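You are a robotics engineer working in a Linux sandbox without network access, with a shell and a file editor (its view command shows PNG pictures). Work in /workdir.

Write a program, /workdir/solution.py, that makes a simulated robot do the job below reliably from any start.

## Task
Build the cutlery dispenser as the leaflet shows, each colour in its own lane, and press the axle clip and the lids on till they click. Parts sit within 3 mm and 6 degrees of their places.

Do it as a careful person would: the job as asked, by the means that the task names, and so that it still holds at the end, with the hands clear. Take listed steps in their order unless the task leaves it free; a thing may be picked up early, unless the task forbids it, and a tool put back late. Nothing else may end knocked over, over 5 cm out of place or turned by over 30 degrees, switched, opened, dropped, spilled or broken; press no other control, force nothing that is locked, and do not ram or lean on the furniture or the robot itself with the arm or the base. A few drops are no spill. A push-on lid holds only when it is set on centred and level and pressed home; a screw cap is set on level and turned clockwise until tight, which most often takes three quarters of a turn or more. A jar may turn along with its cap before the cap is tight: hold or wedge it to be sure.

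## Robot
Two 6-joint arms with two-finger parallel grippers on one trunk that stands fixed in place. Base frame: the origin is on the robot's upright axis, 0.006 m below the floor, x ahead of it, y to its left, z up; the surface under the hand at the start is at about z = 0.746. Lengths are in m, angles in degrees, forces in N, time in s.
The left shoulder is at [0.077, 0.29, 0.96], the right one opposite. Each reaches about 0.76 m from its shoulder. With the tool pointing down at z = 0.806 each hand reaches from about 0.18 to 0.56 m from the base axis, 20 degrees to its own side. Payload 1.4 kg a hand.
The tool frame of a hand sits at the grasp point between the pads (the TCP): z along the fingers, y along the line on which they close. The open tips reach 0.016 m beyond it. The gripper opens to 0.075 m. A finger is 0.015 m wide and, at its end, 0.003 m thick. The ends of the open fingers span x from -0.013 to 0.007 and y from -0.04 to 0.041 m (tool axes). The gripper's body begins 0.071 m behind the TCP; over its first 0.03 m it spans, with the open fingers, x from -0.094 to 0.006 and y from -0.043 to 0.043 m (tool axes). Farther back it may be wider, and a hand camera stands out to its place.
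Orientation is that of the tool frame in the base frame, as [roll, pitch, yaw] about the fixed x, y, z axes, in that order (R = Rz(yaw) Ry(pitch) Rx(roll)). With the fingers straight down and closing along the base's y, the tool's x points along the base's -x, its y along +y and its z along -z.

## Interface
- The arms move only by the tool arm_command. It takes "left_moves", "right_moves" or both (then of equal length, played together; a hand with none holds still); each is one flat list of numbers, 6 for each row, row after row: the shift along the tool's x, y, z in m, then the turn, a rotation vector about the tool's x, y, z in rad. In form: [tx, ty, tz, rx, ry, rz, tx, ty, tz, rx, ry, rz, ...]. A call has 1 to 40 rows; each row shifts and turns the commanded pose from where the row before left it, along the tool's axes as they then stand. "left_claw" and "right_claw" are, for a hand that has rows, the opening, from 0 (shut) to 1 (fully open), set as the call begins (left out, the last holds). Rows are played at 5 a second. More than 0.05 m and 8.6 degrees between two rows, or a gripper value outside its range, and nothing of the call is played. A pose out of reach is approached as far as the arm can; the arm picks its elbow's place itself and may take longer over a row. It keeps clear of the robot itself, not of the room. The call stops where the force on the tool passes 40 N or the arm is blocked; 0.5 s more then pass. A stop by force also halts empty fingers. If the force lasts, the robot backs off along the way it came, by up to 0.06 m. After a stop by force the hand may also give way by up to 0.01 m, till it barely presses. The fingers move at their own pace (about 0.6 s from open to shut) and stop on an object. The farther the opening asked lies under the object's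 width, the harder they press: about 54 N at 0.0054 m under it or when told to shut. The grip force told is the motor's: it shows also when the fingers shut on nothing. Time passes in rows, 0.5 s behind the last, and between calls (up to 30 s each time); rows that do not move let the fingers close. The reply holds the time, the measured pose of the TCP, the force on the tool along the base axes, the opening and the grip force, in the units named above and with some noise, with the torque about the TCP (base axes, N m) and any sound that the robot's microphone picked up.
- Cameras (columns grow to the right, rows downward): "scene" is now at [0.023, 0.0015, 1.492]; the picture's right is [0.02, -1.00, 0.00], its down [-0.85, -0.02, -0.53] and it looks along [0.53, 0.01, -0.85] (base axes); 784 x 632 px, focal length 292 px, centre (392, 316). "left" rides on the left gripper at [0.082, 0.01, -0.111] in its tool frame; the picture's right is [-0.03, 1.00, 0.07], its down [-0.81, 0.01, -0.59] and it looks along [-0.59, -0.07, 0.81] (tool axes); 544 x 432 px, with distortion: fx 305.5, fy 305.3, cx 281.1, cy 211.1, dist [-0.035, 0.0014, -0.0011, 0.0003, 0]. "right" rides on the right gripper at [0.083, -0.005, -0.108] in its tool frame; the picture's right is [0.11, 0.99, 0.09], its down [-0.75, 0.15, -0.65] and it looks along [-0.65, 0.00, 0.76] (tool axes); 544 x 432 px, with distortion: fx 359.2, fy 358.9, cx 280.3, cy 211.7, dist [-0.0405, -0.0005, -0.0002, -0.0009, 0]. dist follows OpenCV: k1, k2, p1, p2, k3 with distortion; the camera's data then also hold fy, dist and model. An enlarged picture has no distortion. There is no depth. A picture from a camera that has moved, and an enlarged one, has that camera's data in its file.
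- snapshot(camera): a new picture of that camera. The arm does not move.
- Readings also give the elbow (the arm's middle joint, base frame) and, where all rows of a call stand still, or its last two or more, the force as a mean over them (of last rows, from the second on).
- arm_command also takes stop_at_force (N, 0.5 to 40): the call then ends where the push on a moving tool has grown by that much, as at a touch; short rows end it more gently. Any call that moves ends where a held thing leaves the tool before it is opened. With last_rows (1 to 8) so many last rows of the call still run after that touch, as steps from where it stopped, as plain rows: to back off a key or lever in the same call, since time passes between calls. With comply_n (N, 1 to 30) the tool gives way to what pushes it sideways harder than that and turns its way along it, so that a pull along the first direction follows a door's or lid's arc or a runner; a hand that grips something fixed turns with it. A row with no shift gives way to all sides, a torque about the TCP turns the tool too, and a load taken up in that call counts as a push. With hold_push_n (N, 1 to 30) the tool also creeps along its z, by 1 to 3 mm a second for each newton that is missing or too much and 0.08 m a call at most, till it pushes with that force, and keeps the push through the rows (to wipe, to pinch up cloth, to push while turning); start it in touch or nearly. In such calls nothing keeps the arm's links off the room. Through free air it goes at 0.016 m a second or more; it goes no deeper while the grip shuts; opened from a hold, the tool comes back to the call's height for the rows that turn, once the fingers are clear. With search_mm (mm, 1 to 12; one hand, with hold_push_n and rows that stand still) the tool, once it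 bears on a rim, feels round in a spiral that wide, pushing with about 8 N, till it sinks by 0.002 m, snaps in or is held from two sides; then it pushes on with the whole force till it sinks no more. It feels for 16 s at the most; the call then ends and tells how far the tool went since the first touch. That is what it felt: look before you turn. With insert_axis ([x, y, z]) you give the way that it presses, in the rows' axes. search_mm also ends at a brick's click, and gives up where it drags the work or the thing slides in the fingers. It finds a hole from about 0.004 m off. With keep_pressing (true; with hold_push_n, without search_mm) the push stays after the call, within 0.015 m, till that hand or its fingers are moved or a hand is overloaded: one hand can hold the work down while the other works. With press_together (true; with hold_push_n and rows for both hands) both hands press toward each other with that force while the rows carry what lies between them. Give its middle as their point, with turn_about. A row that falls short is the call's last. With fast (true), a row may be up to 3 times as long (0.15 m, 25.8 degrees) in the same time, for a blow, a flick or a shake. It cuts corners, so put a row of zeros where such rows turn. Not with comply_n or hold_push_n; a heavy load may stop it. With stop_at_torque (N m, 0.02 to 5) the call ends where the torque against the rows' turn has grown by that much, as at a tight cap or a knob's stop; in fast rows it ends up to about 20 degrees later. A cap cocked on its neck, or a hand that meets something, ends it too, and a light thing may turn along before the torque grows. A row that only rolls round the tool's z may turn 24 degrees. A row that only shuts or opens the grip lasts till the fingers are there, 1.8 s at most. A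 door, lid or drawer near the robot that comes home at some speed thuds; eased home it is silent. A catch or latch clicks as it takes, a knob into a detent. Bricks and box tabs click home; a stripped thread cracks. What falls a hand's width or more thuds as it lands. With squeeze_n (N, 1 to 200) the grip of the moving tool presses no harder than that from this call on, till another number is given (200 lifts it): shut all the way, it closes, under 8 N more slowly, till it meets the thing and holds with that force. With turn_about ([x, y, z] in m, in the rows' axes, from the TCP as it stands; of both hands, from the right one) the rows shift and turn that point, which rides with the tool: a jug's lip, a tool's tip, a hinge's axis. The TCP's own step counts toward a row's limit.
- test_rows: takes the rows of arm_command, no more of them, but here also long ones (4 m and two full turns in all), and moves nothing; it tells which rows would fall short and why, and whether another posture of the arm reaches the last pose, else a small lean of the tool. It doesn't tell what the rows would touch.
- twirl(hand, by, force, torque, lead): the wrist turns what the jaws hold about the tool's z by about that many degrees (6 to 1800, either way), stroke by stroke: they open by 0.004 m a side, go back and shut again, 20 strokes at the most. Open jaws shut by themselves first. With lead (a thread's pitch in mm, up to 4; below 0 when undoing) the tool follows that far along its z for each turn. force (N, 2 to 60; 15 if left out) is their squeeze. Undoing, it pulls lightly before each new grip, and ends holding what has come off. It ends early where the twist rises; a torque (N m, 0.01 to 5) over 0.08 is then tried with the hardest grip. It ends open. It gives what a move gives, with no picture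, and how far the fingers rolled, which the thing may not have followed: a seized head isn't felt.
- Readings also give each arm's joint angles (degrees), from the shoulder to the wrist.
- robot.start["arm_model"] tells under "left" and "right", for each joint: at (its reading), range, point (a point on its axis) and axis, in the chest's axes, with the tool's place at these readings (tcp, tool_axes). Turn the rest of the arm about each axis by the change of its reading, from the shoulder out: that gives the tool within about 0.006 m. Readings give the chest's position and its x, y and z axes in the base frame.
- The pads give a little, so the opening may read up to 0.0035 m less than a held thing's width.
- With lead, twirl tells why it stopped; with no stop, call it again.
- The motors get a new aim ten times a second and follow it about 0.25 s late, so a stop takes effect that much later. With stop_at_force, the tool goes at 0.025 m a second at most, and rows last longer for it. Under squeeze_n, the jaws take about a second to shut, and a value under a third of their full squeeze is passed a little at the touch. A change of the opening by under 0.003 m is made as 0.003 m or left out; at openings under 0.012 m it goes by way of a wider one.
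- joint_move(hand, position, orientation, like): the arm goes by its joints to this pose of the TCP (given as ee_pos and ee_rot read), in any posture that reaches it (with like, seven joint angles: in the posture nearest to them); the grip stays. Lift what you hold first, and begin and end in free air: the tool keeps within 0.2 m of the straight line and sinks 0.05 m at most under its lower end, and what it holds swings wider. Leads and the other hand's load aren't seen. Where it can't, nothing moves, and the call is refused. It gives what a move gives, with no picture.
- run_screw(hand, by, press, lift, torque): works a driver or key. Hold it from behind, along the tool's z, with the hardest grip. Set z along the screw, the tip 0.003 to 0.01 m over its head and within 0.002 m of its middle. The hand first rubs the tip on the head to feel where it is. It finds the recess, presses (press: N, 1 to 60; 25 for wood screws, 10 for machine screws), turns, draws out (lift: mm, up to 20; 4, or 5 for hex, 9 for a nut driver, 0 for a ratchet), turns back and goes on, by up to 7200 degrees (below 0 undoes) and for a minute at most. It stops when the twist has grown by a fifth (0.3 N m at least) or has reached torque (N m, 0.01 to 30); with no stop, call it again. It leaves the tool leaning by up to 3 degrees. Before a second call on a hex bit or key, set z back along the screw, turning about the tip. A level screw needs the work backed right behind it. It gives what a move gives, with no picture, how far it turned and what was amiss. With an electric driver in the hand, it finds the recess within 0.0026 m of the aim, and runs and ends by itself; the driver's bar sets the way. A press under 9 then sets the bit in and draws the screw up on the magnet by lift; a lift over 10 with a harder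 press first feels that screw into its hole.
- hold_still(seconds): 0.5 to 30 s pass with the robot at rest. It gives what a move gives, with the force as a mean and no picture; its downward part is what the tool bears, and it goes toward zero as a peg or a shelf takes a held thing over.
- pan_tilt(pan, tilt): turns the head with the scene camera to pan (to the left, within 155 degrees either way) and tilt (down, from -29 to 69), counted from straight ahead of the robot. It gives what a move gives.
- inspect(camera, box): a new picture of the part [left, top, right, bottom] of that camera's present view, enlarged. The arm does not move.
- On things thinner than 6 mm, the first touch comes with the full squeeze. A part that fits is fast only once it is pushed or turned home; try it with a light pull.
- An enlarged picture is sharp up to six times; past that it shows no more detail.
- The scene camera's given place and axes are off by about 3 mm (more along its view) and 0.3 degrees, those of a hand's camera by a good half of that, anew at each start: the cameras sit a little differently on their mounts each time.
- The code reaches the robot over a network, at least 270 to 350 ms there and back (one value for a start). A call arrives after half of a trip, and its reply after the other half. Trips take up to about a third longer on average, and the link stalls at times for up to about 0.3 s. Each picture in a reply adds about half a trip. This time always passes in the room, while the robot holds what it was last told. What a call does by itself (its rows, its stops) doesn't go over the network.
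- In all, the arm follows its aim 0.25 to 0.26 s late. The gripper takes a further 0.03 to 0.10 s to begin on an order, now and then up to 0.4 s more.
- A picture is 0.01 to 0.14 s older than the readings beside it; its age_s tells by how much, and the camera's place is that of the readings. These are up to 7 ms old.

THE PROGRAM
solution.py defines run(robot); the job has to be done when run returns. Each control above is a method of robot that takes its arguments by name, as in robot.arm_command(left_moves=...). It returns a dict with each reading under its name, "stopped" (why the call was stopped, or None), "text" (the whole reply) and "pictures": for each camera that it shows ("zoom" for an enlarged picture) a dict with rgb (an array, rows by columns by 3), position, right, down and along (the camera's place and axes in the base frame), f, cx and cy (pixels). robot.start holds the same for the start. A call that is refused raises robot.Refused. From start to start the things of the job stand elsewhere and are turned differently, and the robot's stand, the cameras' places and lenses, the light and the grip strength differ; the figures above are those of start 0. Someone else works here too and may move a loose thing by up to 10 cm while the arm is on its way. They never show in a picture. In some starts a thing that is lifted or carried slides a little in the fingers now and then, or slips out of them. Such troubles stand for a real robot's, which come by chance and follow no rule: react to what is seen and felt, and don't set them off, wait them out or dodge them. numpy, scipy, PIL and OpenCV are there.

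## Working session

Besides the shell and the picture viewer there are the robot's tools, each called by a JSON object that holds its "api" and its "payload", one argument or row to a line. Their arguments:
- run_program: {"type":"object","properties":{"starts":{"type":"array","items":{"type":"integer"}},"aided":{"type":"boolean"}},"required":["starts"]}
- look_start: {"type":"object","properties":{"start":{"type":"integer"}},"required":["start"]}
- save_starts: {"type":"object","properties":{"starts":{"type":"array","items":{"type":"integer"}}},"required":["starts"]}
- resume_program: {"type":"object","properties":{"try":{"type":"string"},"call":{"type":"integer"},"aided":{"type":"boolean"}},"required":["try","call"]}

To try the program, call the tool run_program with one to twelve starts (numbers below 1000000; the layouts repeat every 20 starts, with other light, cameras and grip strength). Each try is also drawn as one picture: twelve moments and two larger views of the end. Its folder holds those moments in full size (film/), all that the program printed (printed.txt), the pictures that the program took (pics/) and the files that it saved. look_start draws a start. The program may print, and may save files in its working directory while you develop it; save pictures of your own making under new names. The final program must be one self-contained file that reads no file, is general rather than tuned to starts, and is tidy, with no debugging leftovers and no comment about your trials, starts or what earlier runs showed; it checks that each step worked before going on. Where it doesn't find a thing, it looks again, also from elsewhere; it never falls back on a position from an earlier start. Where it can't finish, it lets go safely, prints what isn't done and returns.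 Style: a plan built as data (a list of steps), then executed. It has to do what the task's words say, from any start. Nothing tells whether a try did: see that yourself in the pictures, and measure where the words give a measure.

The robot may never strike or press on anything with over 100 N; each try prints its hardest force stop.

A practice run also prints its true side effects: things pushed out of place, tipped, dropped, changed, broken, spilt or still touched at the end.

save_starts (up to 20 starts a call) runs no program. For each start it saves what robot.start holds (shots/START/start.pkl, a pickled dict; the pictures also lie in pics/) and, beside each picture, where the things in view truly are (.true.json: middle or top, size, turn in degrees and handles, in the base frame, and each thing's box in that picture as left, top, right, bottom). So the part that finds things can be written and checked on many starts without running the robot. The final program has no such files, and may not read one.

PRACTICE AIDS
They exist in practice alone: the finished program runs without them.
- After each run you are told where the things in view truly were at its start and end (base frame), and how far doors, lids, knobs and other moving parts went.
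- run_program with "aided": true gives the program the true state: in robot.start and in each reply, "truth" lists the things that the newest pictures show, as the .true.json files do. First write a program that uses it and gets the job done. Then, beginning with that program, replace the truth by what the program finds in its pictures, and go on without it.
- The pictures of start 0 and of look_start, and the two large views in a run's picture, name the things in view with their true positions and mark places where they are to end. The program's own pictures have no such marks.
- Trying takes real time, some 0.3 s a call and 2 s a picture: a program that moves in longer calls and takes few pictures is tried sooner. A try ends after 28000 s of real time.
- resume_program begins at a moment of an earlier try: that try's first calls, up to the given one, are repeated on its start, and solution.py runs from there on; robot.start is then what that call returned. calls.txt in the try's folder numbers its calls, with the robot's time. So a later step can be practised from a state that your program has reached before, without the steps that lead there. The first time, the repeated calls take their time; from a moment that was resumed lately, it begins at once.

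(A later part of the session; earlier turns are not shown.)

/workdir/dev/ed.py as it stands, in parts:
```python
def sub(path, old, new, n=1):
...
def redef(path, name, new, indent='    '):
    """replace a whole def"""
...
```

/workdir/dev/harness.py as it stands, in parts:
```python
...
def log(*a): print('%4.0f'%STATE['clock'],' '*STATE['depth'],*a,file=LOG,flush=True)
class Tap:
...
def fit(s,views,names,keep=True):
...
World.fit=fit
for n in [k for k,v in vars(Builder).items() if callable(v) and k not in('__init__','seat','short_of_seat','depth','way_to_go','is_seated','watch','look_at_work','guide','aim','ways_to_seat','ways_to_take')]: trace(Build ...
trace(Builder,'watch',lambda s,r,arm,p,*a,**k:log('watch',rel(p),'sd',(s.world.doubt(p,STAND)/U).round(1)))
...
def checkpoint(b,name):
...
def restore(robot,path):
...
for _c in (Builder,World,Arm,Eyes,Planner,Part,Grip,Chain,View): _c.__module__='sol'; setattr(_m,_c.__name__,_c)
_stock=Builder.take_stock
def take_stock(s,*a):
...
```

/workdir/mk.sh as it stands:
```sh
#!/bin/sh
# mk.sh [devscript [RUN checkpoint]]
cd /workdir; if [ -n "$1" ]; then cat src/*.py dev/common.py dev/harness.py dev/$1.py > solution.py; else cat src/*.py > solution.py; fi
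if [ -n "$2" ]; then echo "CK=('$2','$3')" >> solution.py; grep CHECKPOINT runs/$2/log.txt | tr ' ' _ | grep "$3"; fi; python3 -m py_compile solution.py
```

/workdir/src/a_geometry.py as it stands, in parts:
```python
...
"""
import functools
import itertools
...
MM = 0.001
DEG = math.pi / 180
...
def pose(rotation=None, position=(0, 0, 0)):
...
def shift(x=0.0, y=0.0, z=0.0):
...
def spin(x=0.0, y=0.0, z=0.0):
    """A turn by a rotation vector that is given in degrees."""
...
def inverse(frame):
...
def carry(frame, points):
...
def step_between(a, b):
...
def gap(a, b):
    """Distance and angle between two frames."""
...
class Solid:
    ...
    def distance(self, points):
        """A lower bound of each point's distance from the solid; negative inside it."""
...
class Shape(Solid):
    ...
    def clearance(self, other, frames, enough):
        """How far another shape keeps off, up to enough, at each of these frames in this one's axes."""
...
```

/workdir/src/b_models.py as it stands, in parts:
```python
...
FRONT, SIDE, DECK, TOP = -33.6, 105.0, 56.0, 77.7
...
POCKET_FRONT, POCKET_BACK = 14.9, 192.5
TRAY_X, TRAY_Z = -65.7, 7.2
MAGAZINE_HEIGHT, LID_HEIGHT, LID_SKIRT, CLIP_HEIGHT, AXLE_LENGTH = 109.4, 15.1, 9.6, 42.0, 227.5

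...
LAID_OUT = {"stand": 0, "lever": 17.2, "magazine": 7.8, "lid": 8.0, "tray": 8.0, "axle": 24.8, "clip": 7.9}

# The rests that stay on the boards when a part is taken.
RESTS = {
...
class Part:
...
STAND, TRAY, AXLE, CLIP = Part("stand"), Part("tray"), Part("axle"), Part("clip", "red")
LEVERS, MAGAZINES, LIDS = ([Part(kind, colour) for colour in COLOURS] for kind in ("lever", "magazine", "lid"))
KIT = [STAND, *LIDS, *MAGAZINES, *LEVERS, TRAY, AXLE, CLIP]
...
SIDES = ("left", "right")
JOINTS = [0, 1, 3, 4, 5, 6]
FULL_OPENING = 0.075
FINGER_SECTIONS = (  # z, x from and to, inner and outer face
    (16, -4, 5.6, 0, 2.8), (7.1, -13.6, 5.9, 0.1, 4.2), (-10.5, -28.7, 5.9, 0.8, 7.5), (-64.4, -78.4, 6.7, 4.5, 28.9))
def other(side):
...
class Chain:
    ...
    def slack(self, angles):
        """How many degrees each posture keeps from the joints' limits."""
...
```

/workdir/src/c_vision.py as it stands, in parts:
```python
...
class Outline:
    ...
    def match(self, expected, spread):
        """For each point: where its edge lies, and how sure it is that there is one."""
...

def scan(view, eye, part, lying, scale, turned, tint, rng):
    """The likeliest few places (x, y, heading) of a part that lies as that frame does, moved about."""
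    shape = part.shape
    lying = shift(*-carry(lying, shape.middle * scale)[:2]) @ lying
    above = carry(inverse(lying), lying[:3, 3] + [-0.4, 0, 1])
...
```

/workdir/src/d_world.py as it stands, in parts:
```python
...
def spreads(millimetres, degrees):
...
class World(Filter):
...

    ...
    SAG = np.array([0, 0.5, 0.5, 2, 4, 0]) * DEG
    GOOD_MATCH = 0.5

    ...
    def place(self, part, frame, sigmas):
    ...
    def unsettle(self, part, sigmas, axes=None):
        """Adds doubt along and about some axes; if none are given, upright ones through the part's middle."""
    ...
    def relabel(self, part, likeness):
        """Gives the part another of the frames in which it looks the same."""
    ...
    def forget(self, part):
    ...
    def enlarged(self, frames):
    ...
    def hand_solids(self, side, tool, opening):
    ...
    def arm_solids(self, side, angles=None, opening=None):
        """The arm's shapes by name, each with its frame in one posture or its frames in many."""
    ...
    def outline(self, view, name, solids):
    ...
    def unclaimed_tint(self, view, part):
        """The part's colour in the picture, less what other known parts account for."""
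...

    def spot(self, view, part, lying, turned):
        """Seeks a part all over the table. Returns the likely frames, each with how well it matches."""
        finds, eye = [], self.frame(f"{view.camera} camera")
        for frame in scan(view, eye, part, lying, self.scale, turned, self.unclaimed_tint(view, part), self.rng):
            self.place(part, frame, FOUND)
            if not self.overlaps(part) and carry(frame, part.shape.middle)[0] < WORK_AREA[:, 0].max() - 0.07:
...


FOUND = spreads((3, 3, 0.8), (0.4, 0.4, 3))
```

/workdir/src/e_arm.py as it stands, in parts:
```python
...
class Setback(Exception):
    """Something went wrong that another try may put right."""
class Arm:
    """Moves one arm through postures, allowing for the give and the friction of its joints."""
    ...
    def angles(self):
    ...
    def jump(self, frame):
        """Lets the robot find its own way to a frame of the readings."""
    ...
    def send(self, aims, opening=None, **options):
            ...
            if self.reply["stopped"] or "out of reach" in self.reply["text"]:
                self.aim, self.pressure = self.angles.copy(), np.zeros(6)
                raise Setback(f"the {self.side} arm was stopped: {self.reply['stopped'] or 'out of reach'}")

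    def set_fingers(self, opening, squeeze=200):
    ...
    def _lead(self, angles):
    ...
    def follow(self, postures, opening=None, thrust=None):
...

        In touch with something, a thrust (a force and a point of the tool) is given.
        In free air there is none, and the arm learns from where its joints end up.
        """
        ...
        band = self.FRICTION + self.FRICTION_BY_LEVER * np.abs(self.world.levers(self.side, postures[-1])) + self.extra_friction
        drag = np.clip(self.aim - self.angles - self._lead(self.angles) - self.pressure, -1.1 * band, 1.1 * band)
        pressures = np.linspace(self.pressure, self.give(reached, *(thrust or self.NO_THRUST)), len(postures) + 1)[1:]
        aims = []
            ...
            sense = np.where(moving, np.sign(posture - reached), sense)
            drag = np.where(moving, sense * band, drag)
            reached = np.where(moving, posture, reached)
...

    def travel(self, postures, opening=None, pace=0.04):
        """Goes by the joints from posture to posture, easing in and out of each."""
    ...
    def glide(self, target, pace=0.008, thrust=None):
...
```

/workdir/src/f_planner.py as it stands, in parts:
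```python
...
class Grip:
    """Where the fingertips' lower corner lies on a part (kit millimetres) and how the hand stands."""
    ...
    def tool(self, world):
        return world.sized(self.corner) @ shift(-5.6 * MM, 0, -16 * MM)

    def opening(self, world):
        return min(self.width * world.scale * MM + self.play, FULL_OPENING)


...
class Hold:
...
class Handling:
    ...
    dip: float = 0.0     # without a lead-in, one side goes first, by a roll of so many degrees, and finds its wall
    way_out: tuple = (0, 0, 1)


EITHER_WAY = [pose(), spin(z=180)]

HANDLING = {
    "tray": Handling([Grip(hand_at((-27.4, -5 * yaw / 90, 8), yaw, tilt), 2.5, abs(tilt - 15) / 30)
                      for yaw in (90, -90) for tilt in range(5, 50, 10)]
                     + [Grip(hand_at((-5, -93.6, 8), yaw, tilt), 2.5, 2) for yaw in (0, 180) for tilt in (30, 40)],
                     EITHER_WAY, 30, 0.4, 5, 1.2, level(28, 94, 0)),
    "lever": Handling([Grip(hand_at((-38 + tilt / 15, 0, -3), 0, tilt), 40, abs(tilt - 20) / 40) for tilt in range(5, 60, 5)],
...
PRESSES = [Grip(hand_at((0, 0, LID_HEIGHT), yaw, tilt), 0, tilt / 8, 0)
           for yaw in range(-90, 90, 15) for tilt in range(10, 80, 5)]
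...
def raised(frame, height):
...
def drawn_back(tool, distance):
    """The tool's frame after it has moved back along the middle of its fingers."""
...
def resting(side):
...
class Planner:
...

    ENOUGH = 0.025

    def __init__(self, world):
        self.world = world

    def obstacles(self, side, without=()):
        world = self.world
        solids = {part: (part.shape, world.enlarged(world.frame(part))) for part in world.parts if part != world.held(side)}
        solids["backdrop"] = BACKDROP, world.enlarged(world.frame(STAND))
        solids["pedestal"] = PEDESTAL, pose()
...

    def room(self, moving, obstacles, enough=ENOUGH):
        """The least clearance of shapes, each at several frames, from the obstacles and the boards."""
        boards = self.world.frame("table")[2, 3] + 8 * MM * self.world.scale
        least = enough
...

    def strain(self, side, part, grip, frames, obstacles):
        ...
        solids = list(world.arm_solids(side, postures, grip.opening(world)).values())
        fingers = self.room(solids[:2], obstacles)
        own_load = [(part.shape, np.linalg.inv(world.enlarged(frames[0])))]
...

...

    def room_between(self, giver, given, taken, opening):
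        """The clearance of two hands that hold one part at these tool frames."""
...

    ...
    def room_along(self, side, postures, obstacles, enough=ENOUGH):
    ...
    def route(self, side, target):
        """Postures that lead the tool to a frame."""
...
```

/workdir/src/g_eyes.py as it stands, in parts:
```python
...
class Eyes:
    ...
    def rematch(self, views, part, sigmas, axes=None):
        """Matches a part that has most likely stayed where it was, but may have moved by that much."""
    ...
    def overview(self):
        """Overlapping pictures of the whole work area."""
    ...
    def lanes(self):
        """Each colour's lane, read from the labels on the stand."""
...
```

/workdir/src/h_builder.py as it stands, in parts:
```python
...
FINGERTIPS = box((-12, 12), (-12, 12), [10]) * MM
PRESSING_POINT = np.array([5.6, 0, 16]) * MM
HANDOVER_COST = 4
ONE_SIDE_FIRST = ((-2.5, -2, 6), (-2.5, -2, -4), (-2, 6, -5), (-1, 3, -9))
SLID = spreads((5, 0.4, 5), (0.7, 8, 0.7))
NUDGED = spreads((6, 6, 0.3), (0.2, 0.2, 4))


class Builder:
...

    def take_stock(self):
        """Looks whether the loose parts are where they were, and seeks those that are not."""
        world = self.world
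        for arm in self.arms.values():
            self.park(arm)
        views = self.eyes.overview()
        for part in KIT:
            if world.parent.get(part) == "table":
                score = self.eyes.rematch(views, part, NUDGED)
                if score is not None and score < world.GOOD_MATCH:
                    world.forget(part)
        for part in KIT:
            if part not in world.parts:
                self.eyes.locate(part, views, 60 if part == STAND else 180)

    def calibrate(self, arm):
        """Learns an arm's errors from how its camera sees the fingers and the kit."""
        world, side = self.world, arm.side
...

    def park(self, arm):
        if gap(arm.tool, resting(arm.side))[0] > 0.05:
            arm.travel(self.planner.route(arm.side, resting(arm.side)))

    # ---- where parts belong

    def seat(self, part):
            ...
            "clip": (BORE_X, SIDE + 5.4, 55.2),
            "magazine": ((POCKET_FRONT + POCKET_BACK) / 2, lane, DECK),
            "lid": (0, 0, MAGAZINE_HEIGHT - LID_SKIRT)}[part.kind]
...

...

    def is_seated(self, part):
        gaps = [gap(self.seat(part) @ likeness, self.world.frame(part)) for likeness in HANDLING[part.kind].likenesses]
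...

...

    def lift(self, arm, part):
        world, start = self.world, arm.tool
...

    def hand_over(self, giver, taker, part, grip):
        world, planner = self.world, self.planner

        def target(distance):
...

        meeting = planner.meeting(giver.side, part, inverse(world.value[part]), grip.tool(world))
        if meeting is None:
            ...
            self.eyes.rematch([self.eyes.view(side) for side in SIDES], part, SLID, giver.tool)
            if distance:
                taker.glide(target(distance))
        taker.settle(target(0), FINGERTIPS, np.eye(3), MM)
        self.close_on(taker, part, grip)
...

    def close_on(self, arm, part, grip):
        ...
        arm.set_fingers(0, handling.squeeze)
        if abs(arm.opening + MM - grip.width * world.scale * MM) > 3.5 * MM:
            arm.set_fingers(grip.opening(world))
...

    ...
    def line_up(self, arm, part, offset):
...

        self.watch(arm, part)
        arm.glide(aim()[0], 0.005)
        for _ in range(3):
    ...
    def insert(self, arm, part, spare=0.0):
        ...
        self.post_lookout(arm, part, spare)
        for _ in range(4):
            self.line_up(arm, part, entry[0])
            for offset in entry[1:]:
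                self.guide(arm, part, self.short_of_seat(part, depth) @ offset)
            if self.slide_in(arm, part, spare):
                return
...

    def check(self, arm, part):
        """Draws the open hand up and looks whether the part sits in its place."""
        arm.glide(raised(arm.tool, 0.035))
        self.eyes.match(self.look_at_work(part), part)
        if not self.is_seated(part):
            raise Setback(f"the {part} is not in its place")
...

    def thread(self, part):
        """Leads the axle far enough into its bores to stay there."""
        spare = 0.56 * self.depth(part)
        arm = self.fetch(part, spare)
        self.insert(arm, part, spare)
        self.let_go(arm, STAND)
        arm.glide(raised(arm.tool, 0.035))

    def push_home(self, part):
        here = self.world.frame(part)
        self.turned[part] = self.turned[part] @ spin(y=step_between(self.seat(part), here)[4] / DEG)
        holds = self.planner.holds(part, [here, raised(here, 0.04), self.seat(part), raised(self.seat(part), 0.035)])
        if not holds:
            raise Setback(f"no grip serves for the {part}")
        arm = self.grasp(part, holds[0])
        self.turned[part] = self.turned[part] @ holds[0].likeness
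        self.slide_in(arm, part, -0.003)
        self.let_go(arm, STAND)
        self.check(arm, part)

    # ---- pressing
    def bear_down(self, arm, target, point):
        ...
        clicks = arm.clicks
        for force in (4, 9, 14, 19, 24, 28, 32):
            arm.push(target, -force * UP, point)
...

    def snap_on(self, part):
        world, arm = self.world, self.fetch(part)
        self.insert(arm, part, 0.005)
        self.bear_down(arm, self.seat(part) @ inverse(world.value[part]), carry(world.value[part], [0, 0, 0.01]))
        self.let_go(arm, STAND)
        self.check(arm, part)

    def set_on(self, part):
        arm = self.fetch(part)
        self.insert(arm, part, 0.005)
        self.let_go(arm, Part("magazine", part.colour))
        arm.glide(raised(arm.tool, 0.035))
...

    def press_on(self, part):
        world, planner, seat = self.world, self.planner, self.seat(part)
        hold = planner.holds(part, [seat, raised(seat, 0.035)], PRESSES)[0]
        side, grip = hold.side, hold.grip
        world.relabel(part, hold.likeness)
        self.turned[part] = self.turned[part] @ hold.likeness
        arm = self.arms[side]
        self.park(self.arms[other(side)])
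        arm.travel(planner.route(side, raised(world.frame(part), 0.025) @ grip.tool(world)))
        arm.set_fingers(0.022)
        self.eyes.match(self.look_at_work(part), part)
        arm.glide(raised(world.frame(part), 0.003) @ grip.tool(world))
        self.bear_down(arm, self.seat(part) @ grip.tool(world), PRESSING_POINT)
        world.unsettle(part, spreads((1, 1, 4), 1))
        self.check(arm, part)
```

```bash
cd /workdir && ./lg 022_start27 0 1300 | grep -E "CHECKP|SEATED|SETB|TEXT|grasp|slide_in|hand_over|^ *[0-9]+ watch" | sed 's/ sd .*//' | cut -c1-120
```

```text
 0 CHECKPOINT put_in_blue magazine call 355
 642 grasp blue magazine left 2.0 grip([-45 0 84] z[0.87 0 -0.5] c4.0)
 683 watch [-1.9 -3.5 32.5 -0.7 0.6 -0.4]
 687 watch [1 -1.7 26.7 -0.1 -0.3 0]
 691 watch [0.1 0.3 25.5 0.5 -0.1 0.1]
 696 slide_in left blue magazine 0.0000
 701 watch [-0.1 -0.2 1.4 1 1 0.2]
 707 SEATED blue magazine True [-0.2 -0.2 1.3 0.1 0 0] true [-0.2 1.1 0.8 0 0 0]
 707 CHECKPOINT put_in_orange magazine call 398
 723 grasp orange magazine left 2.9 grip([-15 0 84] z[0.71 0 -0.71] c1.8)
 765 watch [3.4 -2.7 43.9 -0.4 -0.5 1]
 770 watch [-4.5 0.8 21.7 0.5 0.5 0]
 782 watch [-0.7 0.3 24.2 0.4 -0.5 -0.1]
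 788 slide_in left orange magazine 0.0000
 814 watch [1.5 1.1 17.6 0.6 -0.8 0.2]
 818 watch [-3.5 4.1 33.8 0.4 0.3 0.5]
 822 watch [-1.4 1.5 18.4 0.2 -0.1 0.2]
 828 watch [0.3 0.9 24.4 0 -0.6 0.2]
 834 slide_in left orange magazine 0.0000
 868 watch [-0.3 1.6 1 0.4 0.5 0.5]
 872 watch [-0.4 1.5 1.5 0.5 0.5 0.5]
 876 watch [-0.4 1.6 1.4 0.5 0.5 0.5]
 883 SEATED orange magazine True [0.1 1.4 1 0.8 0.1 0.1] true [-0.2 0.5 0.8 0 0 0]
 883 CHECKPOINT put_in_green magazine call 508
 893 grasp green magazine left 0.4 grip([0 0 84] z[0.77 0 -0.64] c0.8)
 925 watch [-2 -0.6 39.4 -0.2 0.9 0.2]
 930 watch [-1.9 -1 20.1 -0.2 0.8 0.1]
 937 watch [0 -0.3 23.6 0.1 0.3 0]
 942 slide_in left green magazine 0.0000
 953 watch [4.9 1.5 15.5 0.8 -0.5 0.5]
 957 watch [-2.1 -0.3 34.9 0.1 -0.1 0]
 962 watch [0.2 -1.9 26.3 -0.1 -0.2 -0.2]
 973 watch [-1.3 0.8 24.2 0.4 -0.1 0]
 977 watch [0.8 -0.5 25.4 0.2 -0.5 0]
 983 slide_in left green magazine 0.0000
 993 watch [3.8 1.3 15.5 0.6 -0.6 0.4]
 998 watch [-2.3 0.4 31.1 0.4 0.4 0.1]
1002 watch [2 -1.8 26.8 0 -0.4 -0.1]
1008 watch [-0.6 0 24.1 0.3 0.1 0]
1013 slide_in left green magazine 0.0000
1023 watch [-0.3 0.5 1.4 0.6 1 0.2]
1029 SEATED green magazine True [-0.3 0 0.9 0.1 0.3 0.1] true [0 -0.2 0.8 0 0 0]
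1029 CHECKPOINT set_on_green lid call 608
1039 grasp green lid right 1.9 grip([-70 0 3] z[0.77 0 -0.64] c2.0)
1081 watch [-0.1 0.3 28.1 0.1 -0.2 -0.6]
1085 watch [2 -0.4 14.7 -0.1 -0.1 -0.4]
1098 watch [-0.4 0.9 14 0.3 0.4 0.2]
1103 watch [-0.6 0.3 12.8 0 0.5 0.2]
1109 slide_in right green lid 0.0050
1112 CHECKPOINT press_on_green lid call 654
1148 TEXT ['heard: snap'] None
1153 SEATED green lid True [-0.5 0 1.9 -0.6 -0.1 0] true [-0.2 0.1 1.8 -0.2 -0.3 0.1]
1153 CHECKPOINT set_on_orange lid call 673
1162 grasp orange lid right 0.8 grip([-50 0 3] z[0.71 0 -0.71] c1.6)
1198 watch [0.8 -1 22.1 -0.4 5.4 -0.4]
1202 watch [0.8 -0.2 12.8 0.1 -0.1 -0.2]
1208 slide_in right orange lid 0.0050
1213 CHECKPOINT press_on_orange lid call 703
1248 TEXT ['heard: snap'] None
1252 SEATED orange lid False [-1 0.3 2.2 0.5 -0.2 0] true [-0.5 0.4 2 -0.9 -0.2 -0.1]
1252 SETBACK the orange lid is not in its place
1252 CHECKPOINT end call 722
```

```bash
cd /workdir && for r in "783 812" "829 867" "938 952" "1104 1153" "1203 1252"; do ./lg 022_start27 $r 'fit|line_up|settled|park|stock|mv r 3 T[1-9]|CHECK' | cut -c1-100; echo; done
```

```text
 787 mv l 2 T0 F [-2 2 -2] [2.6 -1.6 22.8 0.1 -1 -0.2]
 788 mv l 2 T0 F [1 -1 0] [1.6 -1.1 21.9 0.2 -0.8 -0.2]
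 788 slide_in left orange magazine 0.0000
 790 mv l 2 T0 F [-3 2 -1] [-0.6 -0.2 20.6 0.4 -0.4 -0.2]
 792 mv l 2 T0 F [-2 2 0] [0.8 -0.1 19 0.5 -0.5 0]
 793 mv l 2 T0 F [-2 1 -1] [1.3 -0.6 19 0.3 -0.6 0.1]
 795 mv l 2 T0 F [0 0 0] [-0.4 0.8 17.7 0.5 -0.3 0.3]
 797 mv l 2 T1 F [-1 0 0] [5.3 -1.2 20.7 0.2 -1.3 0.1]
 798 mv l 2 T2 F [1 -2 3] [0.6 0.8 16.5 0.6 -0.3 0.1]
 800 mv l 2 T0 F [2 -1 1] [6.3 -2.3 20.1 0 -1.5 0.1]
 802 mv l 2 T0 F [0 0 2] [1.8 -0.3 17.5 0.4 -0.6 0]
 804 mv l 2 T0 F [-2 2 -1] [-1.2 0.9 15.9 0.5 0 0.2]
 805 mv l 2 T0 F [-5 3 -2] [-0.8 1 15.8 0.6 -0.1 0.2]
 807 mv l 2 T0 F [-1 0 0] [0.2 0.5 16 0.5 -0.2 0.1]
 809 mv l 2 T1 F [-1 1 0] [0.2 0.7 16 0.5 -0.2 0.1]
 810 mv l 2 T2 F [-1 0 2] [-0.7 1.2 15.3 0.7 -0.1 0]
 812 mv l 2 T2 F [-3 4 2] [-0.7 -2.1 15.6 0.2 -0.1 -0.1]

 832 mv l 2 T0 F [-3 1 -2] [-0.7 -0.1 21.1 0 -0.3 -0.3]
 834 mv l 2 T0 F [-2 3 -1] [1.2 -0.4 21.8 -0.1 -0.6 -0.1]
 834 slide_in left orange magazine 0.0000
 836 mv l 2 T0 F [-6 5 -2] [0.8 0.2 20 0 -0.5 0]
 837 mv l 2 T0 F [-2 2 -1] [2 -0.6 20.7 -0.3 -0.7 0.1]
 839 mv l 2 T0 F [-3 2 -2] [0.2 -0.4 19.8 -0.3 -0.4 0.3]
 841 mv l 2 T1 F [-5 3 -1] [0.8 1.5 17.4 0.2 -0.3 0.3]
 842 mv l 2 T0 F [-2 0 0] [0.9 0.5 17.8 0.1 -0.3 0.1]
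 844 mv l 2 T0 F [-5 4 -2] [0.4 0.5 17.4 0.1 -0.3 0.1]
 846 mv l 2 T1 F [-6 5 -2] [0.2 0.9 17 0.1 -0.2 0.1]
 847 mv l 2 T2 F [-2 0 1] [-0.1 1.3 16.4 0.1 -0.1 0.2]
 849 mv l 2 T2 F [-2 2 2] [-0.1 -1.7 16.1 -0.3 -0.1 0.1]
 851 mv l 2 T2 F [0 -3 0] [0.2 2.7 12.8 0.4 -0.1 0.6]
 852 mv l 2 T0 F [-6 5 -1] [0.2 1.4 12.7 0.2 -0.2 0.4]
 854 mv l 2 T0 F [-5 4 -1] [0 1 12.5 0.1 -0.1 0.3]
 856 mv l 2 T1 F [-6 3 -1] [0 1.3 11.9 0.1 -0.1 0.4]
 858 mv l 2 T2 F [-4 1 0] [-1.5 1.9 6.5 0.4 0.4 0.4]
 859 mv l 2 T0 F [-4 3 0] [-1 1.4 5.6 0.3 0.4 0.3]
 861 mv l 2 T0 F [-1 1 1] [-0.9 1.3 5.5 0.3 0.4 0.3]
 863 mv l 2 T1 F [-4 2 -1] [-0.2 1.4 2.6 0.4 0.5 0.4]
 864 mv l 2 T0 F [-3 3 -1] [-0.4 1 2.7 0.4 0.5 0.3]
 866 mv l 2 T0 F [0 0 0] [-0.4 1.1 2.7 0.4 0.5 0.3]

 941 mv l 2 T0 F [-1 1 -1] [1.6 -1.1 21.1 0.1 0.1 -0.1]
 942 mv l 2 T0 F [-5 4 -1] [-0.2 -0.3 15.6 0.4 0.7 -0.1]
 942 slide_in left green magazine 0.0000
 944 mv l 2 T0 F [-3 3 -1] [2.4 -0.9 15 0.4 0.2 -0.1]
 946 mv l 2 T0 F [-1 1 0] [2.1 -0.7 14.9 0.4 0.3 -0.1]
 948 mv l 2 T1 F [-3 2 0] [2.1 -0.7 14.6 0.4 0.3 -0.1]
 949 mv l 2 T2 F [-3 1 2] [1.7 -0.4 13.6 0.5 0.4 -0.2]
 951 mv l 2 T2 F [-3 4 2] [2 -2.6 14 0.3 0.3 -0.2]

1107 mv r 2 T0 F [0 0 2] [0.6 1.5 9.7 0.2 0.4 0.1]
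1109 mv r 2 T0 F [-2 -2 1] [0.6 0.3 4.9 -0.2 0.6 -0.2]
1109 slide_in right green lid 0.0050
1109 let_go right green magazine
1110 fingers (np.float64(0.058761949826392657),) 0.0584 0.1
1112 mv r 5 F [-5 -5 -2] 
1119 mv l 19 F [2 2 1] 
1126 mv r 24 F [3 -2 1] 
1126 press_on green lid
1136 mv l 25 F [4 -2 0] 
1138 fingers (0.022,) 0.022 0.1
1142 mv l 3 F [6 -3 0] 
1142 bear_down left [608 -2 925] [0.01 0 0.02]
1144 mv l 3 T4 F [1 -1 6] 
1144 push l [0 0 -4] F [0.6, -1.1, 6.1] tip [619.8 -10.2 909.5] rot [0.1 -1.6 0.1] 
1146 mv l 3 T9 F [1 -1 7] 
1146 push l [0 0 -9] F [0.8, -0.6, 7.4] tip [609 -4.2 909.7] rot [0.1 1.5 0.2] 
1148 TEXT ['heard: snap'] None
1148 mv l 3 T14 F [1 0 15] 
1148 push l [0 0 -14] F [0.6, 0.1, 15.4] tip [613.7 -7.1 902.3] rot [0.1 0.3 0.2] 
1150 mv l 6 T0 F [-1 0 2] 
1150 push l [0 0 0] F [-1.2, 0.0, 2.1] tip [617.7 -8.8 910.6] rot [-0.1 -1.5 -0.2] 
1150 check left green lid
1153 mv l 5 F [0 -1 -2] 
1153 SEATED green lid True [-0.5 0 1.9 -0.6 -0.1 0] true [-0.2 0.1 1.8 -0.2 -0.3 0.1]

1206 mv r 2 T0 F [-1 -1 1] [0.4 -0.5 10.8 0 0.1 -0.2]
1208 mv r 2 T0 F [-2 -1 1] [0.5 -0.4 6.1 -0.3 0.4 -0.1]
1208 slide_in right orange lid 0.0050
1210 mv r 2 T0 F [-2 0 2] [0.8 -0.1 6.1 -0.2 0.2 -0.1]
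1210 let_go right orange magazine
1211 fingers (np.float64(0.058758701293228036),) 0.0581 0.0
1213 mv r 5 F [0 -1 -3] 
1220 mv l 19 F [2 2 2] 
1227 mv r 22 F [3 -1 1] 
1227 press_on orange lid
1237 mv r 22 F [0 -1 2] 
1238 fingers (0.022,) 0.022 0.0
1242 mv r 3 F [1 0 2] 
1242 bear_down right [593 -69 924] [0.01 0 0.02]
1244 push r [0 0 -4] F [-0.6, -1.1, 6.1] tip [604 -65.9 912.9] rot [0 -0.9 0] 
1246 push r [0 0 -9] F [-2.3, -0.9, 8.8] tip [602.5 -66.4 910.8] rot [0 -0.4 0] 
1248 TEXT ['heard: snap'] None
1248 push r [0 0 -14] F [-1.1, -0.7, 14.5] tip [602.8 -66.1 907.9] rot [0 0.1 -0.1] 
1250 mv r 6 T0 F [-1 -1 2] 
1250 push r [0 0 0] F [-1.1, -1.0, 2.3] tip [606.8 -64.2 913.4] rot [-0.1 -1.3 0.2] 
1250 check right orange lid
1252 mv r 5 F [0 0 -2] 
1252 SEATED orange lid False [-1 0.3 2.2 0.5 -0.2 0] true [-0.5 0.4 2 -0.9 -0.2 -0.1]
1252 SETBACK the orange lid is not in its place
```

```bash
cd /workdir && cat > /tmp/e.py <<'E'
exec(open('dev/ed.py').read())
sub('b','109.4, 15.1, 9.6, 42.0','109.4, 15.1, 8.0, 42.0')
sub('h','(POCKET_FRONT + POCKET_BACK) / 2, lane, DECK)','(POCKET_FRONT + POCKET_BACK) / 2, lane, DECK + 0.8)')
sub('e','''        drag = np.clip(self.aim - self.angles - self._lead(self.angles) - self.pressure, -1.1 * band, 1.1 * band)
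''','''        strain = self.aim - self.angles - self._lead(self.angles) - self.pressure
        drag = np.clip(strain, -1.1 * band, 1.1 * band)
        insistence = 0 if thrust is None else 0.7 * DEG
''')
sub('e','drag = np.where(moving, sense * band, drag)','drag = np.where(moving, sense * np.clip(sense * strain, band, band + insistence), drag)')
sub('e','''        In touch with something, a thrust (a force and a point of the tool) is given.
        In free air there is none, and the arm learns from where its joints end up.''','''        In touch with something, a thrust (a force and a point of the tool) is given, and a joint that
        fell short tries harder. In free air there is none, and the arm learns from where its joints end up.''')
sub('e','''                self.aim, self.pressure = self.angles.copy(), np.zeros(6)
                raise Setback(f"the {self.side} arm was stopped: {self.reply['stopped'] or 'out of reach'}")''','''                reason = self.reply["stopped"] or "out of reach"
                self.stand_fast()
                raise Setback(f"the {self.side} arm was stopped: {reason}")

    def stand_fast(self):
        """Makes the present posture the aim, from which further rows count."""
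        self.aim, self.pressure = self.angles.copy(), np.zeros(6)
        with contextlib.suppress(self.robot.Refused):
            self.jump(self.chain.tool(self.angles))''')
sub('a','import functools','import contextlib\nimport functools')
sub('b','''# The rests that stay''','''# The ways in which each kind may lie after a fall.
FACES = {
    "stand": [],
    "tray": [pose(), spin(y=90)],
    "lever": [spin(y=-13), spin(y=159), spin(x=90), spin(x=-90), spin(y=-90)],
    "axle": [spin(x=-1.5)],
    "clip": [spin(x=90), spin(y=90)],
    "magazine": [pose(), spin(x=90), spin(y=90)],
    "lid": [pose(), spin(x=90)],
}

# The rests that stay''')
sub('d','def spot(self, view, part, lying, turned):','def spot(self, view, part, lying, sigmas):')
sub('d','''        for frame in scan(view, eye, part, lying, self.scale, turned, self.unclaimed_tint(view, part), self.rng):
            self.place(part, frame, FOUND)''','''        for frame in scan(view, eye, part, lying, self.scale, self.unclaimed_tint(view, part), self.rng):
            self.place(part, frame, sigmas)''')
sub('d','FOUND = spreads((3, 3, 0.8), (0.4, 0.4, 3))','''FOUND = spreads((3, 3, 0.8), (0.4, 0.4, 3))
FALLEN = spreads(5, 4)
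NUDGED = spreads((6, 6, 0.3), (0.2, 0.2, 4))
SLID = spreads((5, 0.4, 5), (0.7, 8, 0.7))''')
sub('h','SLID = spreads((5, 0.4, 5), (0.7, 8, 0.7))\nNUDGED = spreads((6, 6, 0.3), (0.2, 0.2, 4))\n','')
sub('c','def scan(view, eye, part, lying, scale, turned, tint, rng):','def scan(view, eye, part, lying, scale, tint, rng):')
sub('c','''    shape = part.shape
    lying =''','''    shape, turned = part.shape, 60 if part == STAND else 180
    lying =''')
redef('g','locate','''
    def best_find(self, part, views, lyings, sigmas):
        """Seeks a part that lies in one of some ways, and checks the best finds in close-ups."""
        world, checked = self.world, []
        finds = [find for view in views for lying in lyings for find in world.spot(view, part, lying, sigmas)]
        finds.sort(key=lambda find: -find[0])
        for score, frame in finds[:6]:
            fresh = all(np.any(np.greater(gap(frame, known[1]), (0.008, 20 * DEG))) for known in checked)
            if score > max(0.4, finds[0][0] - 0.12) and fresh:
                world.place(part, frame, sigmas)
                view = self.view("scene", self.corners(part))
                checked.append((world.fit([view], [part], keep=False).get(part, 0), frame, sigmas, view))
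        world.forget(part)
        return max(checked, key=lambda find: find[0], default=(0, None, None, None))

    def locate(self, part, views):
        """Seeks a part as it was laid out and then, unless that is convincing, as it may have fallen."""
        world = self.world
        table = world.frame("table")[2, 3]
        find = self.best_find(part, views, [shift(z=table + LAID_OUT[part.kind] * world.scale * MM)], FOUND)
        if find[0] < world.SURE_MATCH:
            lyings = [shift(z=table + 0.005 - carry(face, part.shape.corners * world.scale)[:, 2].min()) @ face
                      for face in FACES[part.kind]]
            fallen = self.best_find(part, views, lyings, FALLEN)
            find = fallen if fallen[0] > find[0] + 0.06 else find
        score, frame, sigmas, view = find
        if score > world.GOOD_MATCH:
            world.place(part, frame, sigmas)
            self.match([view], part)

    def views_of(self, part):
        """New pictures from the cameras that should see a part."""
        world, solids = self.world, self.world.solids()
        return [self.view(camera, None if camera in SIDES else self.corners(part)) for camera, whole in self.whole.items()
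                if len(world.outline(whole, part, solids)) > (8 if camera in SIDES else 3)]
''')
sub('g','''            fresh = all(np.any(np.greater(gap(frame, known[1]), (0.008, 20 * DEG))) for known in checked)
''','''            fresh = all(gap(frame, known)[0] > 0.008 or frame[2, :3] @ known[2, :3] < 0.99 for _, known, _, _ in checked)
''')
sub('d','    GOOD_MATCH = 0.5','    GOOD_MATCH, SURE_MATCH = 0.5, 0.7')
sub('f','''    def opening(self, world):''','''    def slid_to(self, world, held):
        """This grip as it is now, with the part at that frame in the tool's axes."""
        corner = inverse(held) @ shift(*FINGER_CORNER)
        return Grip(pose(corner[:3, :3], corner[:3, 3] / world.scale / MM), self.width, 0, self.play)

    def opening(self, world):''')
sub('f','shift(-5.6 * MM, 0, -16 * MM)','shift(*-FINGER_CORNER)')
sub('b','FULL_OPENING = 0.075','FULL_OPENING = 0.075\nFINGER_CORNER = np.array([5.6, 0, 16]) * MM')
sub('h','PRESSING_POINT = np.array([5.6, 0, 16]) * MM\n','')
redef('h','take_stock','''
    def take_stock(self):
        """Looks whether the loose parts are where they were, and seeks those that are not."""
        world = self.world
        for arm in self.arms.values():
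            self.park(arm)
        loose = [part for part in world.parts if world.parent[part] == "table"]
        views = loose and [self.eyes.view("scene", np.vstack([self.eyes.corners(part) for part in loose]))]
        for part in loose:
            score = self.eyes.rematch(views, part, NUDGED)
            if score is not None and score < 0.6 and part != STAND:
                world.forget(part)
        missing = [part for part in KIT if part not in world.parts]
        views = missing and self.eyes.overview()
        for part in missing:
            self.eyes.locate(part, views)
''')
redef('h','park','''
    def park(self, arm):
        if gap(arm.tool, resting(arm.side))[0] > 0.05 and not self.world.held(arm.side):
            arm.travel(self.planner.route(arm.side, resting(arm.side)))
''')
redef('h','fetch','''
    def seating(self, part, spare):
        """Frames that the part passes as it is seated, and one for the hand's way out."""
        there = self.short_of_seat(part, spare)
        return [there, raised(there, 0.035), self.short_of_seat(part, self.depth(part) + 0.02)]

    def present_grip(self, side):
        return self.grips[side].slid_to(self.world, self.world.value[self.world.held(side)])

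    def fetch(self, part, spare=0.0):
        """Gets the part into a hand that can seat it, if need be from hand to hand, and returns that arm."""
        world, planner, seating = self.world, self.planner, self.seating(part, spare)
        side = world.parent.get(part)
        if side in SIDES:
            takes = [Hold(0, side, self.present_grip(side), pose())]
            puts = planner.holds(part, seating, [takes[0].grip], [side]) or planner.holds(part, seating)
        else:
            self.take_stock()
            if part not in world.parts:
                raise Setback(f"the {part} is not to be seen")
            takes = planner.holds(part, [world.frame(part), raised(world.frame(part), 0.04)], HANDLING[part.kind].any_grips)
            puts = planner.holds(part, seating)
        holds, likeness = planner.relay(part, takes, puts)
        self.turned[part] = self.turned.get(part, pose()) @ likeness
        if side not in SIDES:
            self.lift(self.grasp(part, holds[0]))
        for hold in holds[1:]:
            self.hand_over(part, hold)
        return self.arms[holds[-1].side]
''')
sub('h','def lift(self, arm, part):','def lift(self, arm):')
sub('h','''    def hand_over(self, giver, taker, part, grip):
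        world, planner = self.world, self.planner
''','''    def hand_over(self, part, hold):
        world, planner, grip = self.world, self.planner, hold.grip
        giver, taker = self.arms[other(hold.side)], self.arms[hold.side]
''')
sub('h','''        meeting = planner.meeting(giver.side''','''        self.park(taker)
        world.relabel(part, hold.likeness)
        meeting = planner.meeting(giver.side''')
sub('h','''            if distance:
                taker.glide(target(distance))
''','''            if not planner.go_together(giver.side, part, giver.tool, target(0), grip):
                raise Setback(f"the {part} has slid")
            if distance:
                taker.glide(target(distance))
''')
sub('h','HANDOVER_COST = 4\n','')
sub('f','    ENOUGH = 0.025\n','    ENOUGH = 0.025\n    HANDOVER_COST = 4\n')
redef('f','room_between','''
    def go_together(self, giver, part, given, taken, grip, extra=0.0):
        """Whether two hands have room to hold one part at these tool frames."""
        world, opening = self.world, grip.opening(self.world)
        needed = min(0.12 * part.shape.radius - 2 * MM, 0.012) + extra
        return all(shape.clearance(theirs, (inverse(frame) @ their_frame)[None], self.ENOUGH)[0] > needed
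                   for theirs, their_frame in world.hand_solids(other(giver), taken, opening).values()
                   for shape, frame in world.hand_solids(giver, given, opening).values())
''')
redef('f','passing','''
    def passing(self, part, given, grip):
        """The hold in which the other hand can take a part over with a grip, if there is one."""
        for likeness in HANDLING[part.kind].likenesses:
            tools = given.grip.tool(self.world), likeness @ grip.tool(self.world)
            if self.go_together(given.side, part, *tools, grip, MM) and self.meeting(given.side, part, *tools) is not None:
                return Hold(0, other(given.side), grip, likeness)
        return None

    def relay(self, part, takes, puts):
        """The holds that lead from taking a part to seating it, and the likeness in which it is seated."""
        ways = [(take, put) for take in takes for put in puts if take.side != put.side or take.grip is put.grip]
        ways.sort(key=lambda way: way[0].cost + way[1].cost + self.HANDOVER_COST * (way[0].side != way[1].side))
        for take, put in ways:
            holds = [take] if take.side == put.side else [take, self.passing(part, take, put.grip)]
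            if holds[-1]:
                return holds, put.likeness
        for take, grip in itertools.product(takes[:6], sorted(HANDLING[part.kind].any_grips, key=lambda grip: grip.cost)):
            same_side = [put for put in puts if put.side == take.side]
            between = same_side and self.passing(part, take, grip)
            for put in same_side[:8] if between else ():
                back = self.passing(part, between, put.grip)
                if back:
                    return [take, between, back], put.likeness
        raise Setback(f"no grip serves for the {part}")
''')
sub('f','''    way_out: tuple = (0, 0, 1)
''','''    way_out: tuple = (0, 0, 1)
    makeshifts: tuple = ()  # grips that only serve to pick the part up or to pass it on

    @property
    def any_grips(self):
        return [*self.grips, *self.makeshifts]
''')
sub('h','''        world = self.world
        views = [self.eyes.view(camera, None if camera in SIDES else self.eyes.corners(part)) for camera in (*SIDES, "scene")]
''','''        world, views = self.world, self.eyes.views_of(part)
''')
sub('h','''        self.watch(arm, part)
        arm.glide(aim()[0], 0.005)''','''        arm.glide(aim()[0], 0.005)''')
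sub('h','''        for _ in range(4):
            self.line_up(arm, part, entry[0])''','''        for _ in range(4):
            self.watch(arm, part)
            if not self.planner.can_seat(arm.side, part, self.short_of_seat(part, spare)):
                raise Setback(f"the {part} has slid too far")
            self.line_up(arm, part, entry[0])''')
sub('f','''    def go_together(''','''    def can_seat(self, side, part, frame):
        """Whether the hand can bring its part to a frame, the way it holds it now."""
        world = self.world
        posture = world.posture(side, frame @ inverse(world.value[part]))
        obstacles = self.obstacles(side, world.arm_solids(other(side)))
        return (world.chain[side].slack(posture) > 0
                and self.room(world.arm_solids(side, posture[None]).values(), obstacles) > -1.5 * MM)

    def go_together(''')
sub('h','''        self.eyes.match(self.look_at_work(part), part)
        if not self.is_seated(part):''','''        self.find_again(part)
        if not self.is_seated(part):''')
sub('h','''    def check(self, arm, part):''','''    def find_again(self, part):
        """Looks at a part that has been let go."""
        if (self.eyes.rematch(self.look_at_work(part), part, FALLEN) or 0) < self.world.GOOD_MATCH:
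            self.world.forget(part)
            raise Setback(f"the {part} is not where it was let go")

    def check(self, arm, part):''')
redef('h','thread','''
    def thread(self, part):
        """Leads the axle by its shaft until it stays in the bores, and from there on by its head."""
        world, spare = self.world, 0.56 * self.depth(part)
        if world.parent.get(part) != STAND:
            arm = self.fetch(part, spare)
            self.insert(arm, part, spare)
            self.let_go(arm, STAND)
            arm.glide(raised(arm.tool, 0.035))
        here = world.frame(part)
        self.turned[part] = self.turned[part] @ spin(y=step_between(self.seat(part), here)[4] / DEG)
        holds = self.planner.holds(part, [here, raised(here, 0.04), *self.seating(part, 0)[:2]])
        if not holds:
            raise Setback(f"no grip serves for the {part}")
        self.turned[part] = self.turned[part] @ holds[0].likeness
        arm = self.grasp(part, holds[0])
        self.slide_in(arm, part, -0.003)
        self.let_go(arm, STAND)
        self.check(arm, part)
''')
redef('h','push_home','')
sub('h','(4, 9, 14, 19, 24, 28, 32)','(4, 9, 14, 19, 24, 28, 32)')
redef('h','snap_on','''
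    def snap_on(self, part):
        """Presses the clip on with the hand that holds it."""
        arm = self.fetch(part)
        self.insert(arm, part, 0.005)
        held = self.world.value[part]
        if not self.bear_down(arm, self.seat(part) @ inverse(held), carry(held, [0, 0, 0.01])):
            raise Setback(f"the {part} did not click")
        self.let_go(arm, STAND)
        self.check(arm, part)
''')
redef('h','set_on','')
redef('h','press_on','''
    def press_on(self, part):
        """Sets a lid on its magazine, and presses on its middle with the fingertips."""
        world, planner = self.world, self.planner
        arm = self.fetch(part)
        self.insert(arm, part, 0.004)
        self.let_go(arm, Part("magazine", part.colour))
        arm.glide(raised(arm.tool, 0.035))
        self.find_again(part)
        holds = planner.holds(part, self.seating(part, 0)[:2], PRESSES)
        if not holds:
            raise Setback(f"no hand reaches the {part}")
        hold = min(holds, key=lambda hold: hold.cost + (hold.side != arm.side))
        arm, tool = self.arms[hold.side], hold.likeness @ hold.grip.tool(world)
        self.park(self.arms[other(arm.side)])
        arm.travel(planner.route(arm.side, raised(world.frame(part), 0.025) @ tool))
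        arm.set_fingers(0.022)
        self.find_again(part)
        arm.glide(raised(world.frame(part), 0.003) @ tool)
        clicked = self.bear_down(arm, self.seat(part) @ tool, FINGER_CORNER)
        world.unsettle(part, spreads((1, 1, 4), 1))
        self.check(arm, part)
        if not clicked:
            raise Setback(f"the {part} did not click")

    # ---- when things go wrong

    def recover(self):
        """Brings both hands clear of the work, with what they still hold."""
        world = self.world
        for arm in self.arms.values():
            part = world.held(arm.side)
            if part:
                arm.set_fingers(0, HANDLING[part.kind].squeeze)
                if not self.grips[arm.side].fits(world, arm.opening):
                    world.forget(part)
                    arm.load = Arm.EMPTY
                elif part == AXLE and STAND.shape.distance(carry(np.linalg.inv(world.enlarged(world.frame(STAND))) @ world.frame(part), [[0, self.depth(part), 0]]))[0] < 0:
                    arm.glide(self.aim(part, self.short_of_seat(part, self.depth(part) + 0.015))[0], 0.004, Arm.NO_THRUST)
            self.withdraw(arm)

    def withdraw(self, arm):
        """Moves a hand that is close to something the way that gains it most room."""
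        world, planner, obstacles = self.world, self.planner, self.planner.obstacles(arm.side)

        def room(frame):
            postures = np.linspace(arm.angles, world.posture(arm.side, frame), 4)[1:]
            reached = arm.chain.slack(postures[-1]) > 0
            return sum(planner.room_along(arm.side, posture[None], obstacles) for posture in postures) if reached else -1

        if planner.room_along(arm.side, arm.angles[None], obstacles) < 0.015 or arm.tool[2, 3] < 0.82:
            ways = [raised(arm.tool, 0.04), drawn_back(arm.tool, 0.04), shift(-0.03, 0, 0.02) @ arm.tool]
            arm.glide(max(ways, key=room), thrust=Arm.NO_THRUST)

    def put_down(self, arm):
        """Sets what a hand holds on a free spot."""
        world, planner, part = self.world, self.planner, self.world.held(arm.side)
        obstacles, held, spots = planner.obstacles(arm.side), inverse(world.value[part]), []
        boards = world.frame("table")[2, 3] + 0.012
        for face in FACES[part.kind] + [pose(world.frame(part)[:3, :3])]:
            corners = carry(face, part.shape.corners * world.scale)
            lying = shift(*-corners.mean(0)[:2], boards - corners[:, 2].min()) @ face
            for x, y, yaw in itertools.product((0.38, 0.34, 0.45, 0.52), np.arange(-0.4, 0.41, 0.05), range(0, 360, 30)):
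                frame = shift(x, y) @ spin(z=yaw) @ lying
                postures = world.posture(arm.side, np.array([frame, raised(frame, 0.04)]) @ held)
                if (arm.chain.slack(postures).min() > 5 and planner.room_along(arm.side, postures, obstacles) > 0.001
                        and planner.room([(part.shape, world.enlarged(frame)[None])], obstacles, floor=0) > 0.02):
                    arm.travel(planner.route(arm.side, raised(frame, 0.03) @ held), pace=0.025)
                    arm.glide(raised(frame, -0.013) @ held, 0.004, Arm.NO_THRUST)
                    self.let_go(arm, "table")
                    arm.glide(raised(arm.tool, 0.05))
                    world.forget(part)
                    return
        raise Setback(f"there is no room to put the {part} down")
''')
sub('h','obstacles, held, spots = planner.obstacles(arm.side), inverse(world.value[part]), []','obstacles, held = planner.obstacles(arm.side), inverse(world.value[part])')
sub('h','''STAND.shape.distance(carry(np.linalg.inv(world.enlarged(world.frame(STAND))) @ world.frame(part), [[0, self.depth(part), 0]]))[0] < 0:''','''self.has_entered(part):''')
sub('h','''    def is_seated(''','''    def has_entered(self, part):
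        to_go = self.way_to_go(part)
        return to_go < self.depth(part) and gap(self.short_of_seat(part, to_go), self.world.frame(part))[0] < 0.01

    def is_seated(''')
sub('h','if abs(arm.opening + MM - grip.width * world.scale * MM) > 3.5 * MM:','if not grip.fits(world, arm.opening):')
sub('f','''    def opening(self, world):''','''    def fits(self, world, opening):
        """Whether shut fingers that read this opening can have the part between them."""
        return opening > 0.3 * MM and abs(opening + MM - self.width * world.scale * MM) < 3.5 * MM

    def opening(self, world):''')
sub('f','''    def room(self, moving, obstacles, enough=ENOUGH):''','''    def room(self, moving, obstacles, enough=ENOUGH, floor=math.inf):''')
sub('f','''boards = self.world.frame("table")[2, 3] + 8 * MM * self.world.scale''','''boards = min(self.world.frame("table")[2, 3] + 8 * MM * self.world.scale, floor)''')
sub('f','''        fingers = self.room(solids[:2], obstacles)''','''        fingers = self.room(solids[:2], obstacles, floor=carry(frames[0], part.shape.corners * world.scale)[:, 2].min())''')
open('src/i_plan.py','w').write('''

# ---------------------------------------------------------------- the plan

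TRIES = 6


@dataclass(frozen=True)
class Step:
    action: str
    part: Part

    def __str__(self):
        return f"{self.action.replace('_', ' ')} the {self.part}"


def plan(lanes):
    """The leaflet's steps. The magazines come from the left, so the farthest lane is filled first."""
    return [Step("put_in", TRAY),
            *[Step("put_in", lever) for lever in LEVERS],
            Step("thread", AXLE),
            Step("snap_on", CLIP),
            *[Step("put_in", magazine) for magazine in sorted(MAGAZINES, key=lambda part: lanes[part.colour])],
            *[Step("press_on", lid) for lid in LIDS]]


def carry_out(builder, step):
    """Tries a step until it has worked, and tells whether it has."""
    troubles = Setback, builder.robot.Refused
    for _ in range(TRIES):
        try:
            getattr(builder, step.action)(step.part)
            return True
        except troubles as trouble:
            print(f"{step}: {trouble}")
            with contextlib.suppress(*troubles):
                builder.recover()
    return False


def run(robot):
    builder = Builder(robot)
    builder.survey()
    for arm in builder.arms.values():
        builder.calibrate(arm)
    work_off(builder, plan(builder.lanes))


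def work_off(builder, steps):
    while steps and carry_out(builder, steps[0]):
        steps.pop(0)
    for arm in builder.arms.values():
        if builder.world.held(arm.side):
            builder.put_down(arm)
        builder.park(arm)
    print("Not done: " + "; ".join(map(str, steps)) if steps else "The dispenser is built.")
''')
E
python3 /tmp/e.py; grep -h "fingers (0, 30)" runs/01[5689]*/log.txt; cat > dev/try1.py <<'E'
CK=None
_run=run; _carry=carry_out
def carry_out(b,step):
    checkpoint(b,step.action+'_'+str(step.part)); return _carry(b,step)
_print=print
def print(*a,**k):
    if 'file' not in k: log('SAY',*a)
    _print(*a,**k)
def run(robot):
    os.makedirs('v',exist_ok=True); robot=Tap(robot)
    try:
        if CK:
            b=STATE['b']=restore(robot,'/workdir/runs/%s/ck_%s.pkl'%CK); steps=plan(b.lanes)
            work_off(b,steps[[(s.action+'_'+str(s.part)).replace(' ','_') for s in steps].index(CK[1]):][:CK_N])
        else: _run(robot)
    finally: checkpoint(STATE['b'],'end')
_init=Builder.__init__
def init(s,r): STATE['b']=s; _init(s,r)
Builder.__init__=init
E
sed -i "s/echo \"CK=('\$2','\$3')\"/echo \"CK=('\$2','\$3'); CK_N=\${4:-99}\"/" mk.sh; sed -i "s/'guide','aim'/'guide','aim','seating','present_grip','has_entered','park','line_up'/" dev/harness.py; ./mk.sh try1; cat mk.sh | tail -1
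```

```text
  89      fingers (0, 30) 0.0026 28.6
 152      fingers (0, 30) 0.0411 26.9
  84      fingers (0, 30) 0.0021 29.0
 169      fingers (0, 30) 0.0371 26.8
  88      fingers (0, 30) 0.0021 33.9
  81      fingers (0, 30) 0.0026 28.9
  90      fingers (0, 30) 0.0024 28.8
  95      fingers (0, 30) 0.0021 29.1
  87      fingers (0, 30) 0.0026 29.0
  92      fingers (0, 30) 0.0021 28.1
if [ -n "$2" ]; then echo "CK=('$2','$3'); CK_N=${4:-99}" >> solution.py; grep CHECKPOINT runs/$2/log.txt | tr ' ' _ | grep "$3"; fi; python3 -m py_compile solution.py
```

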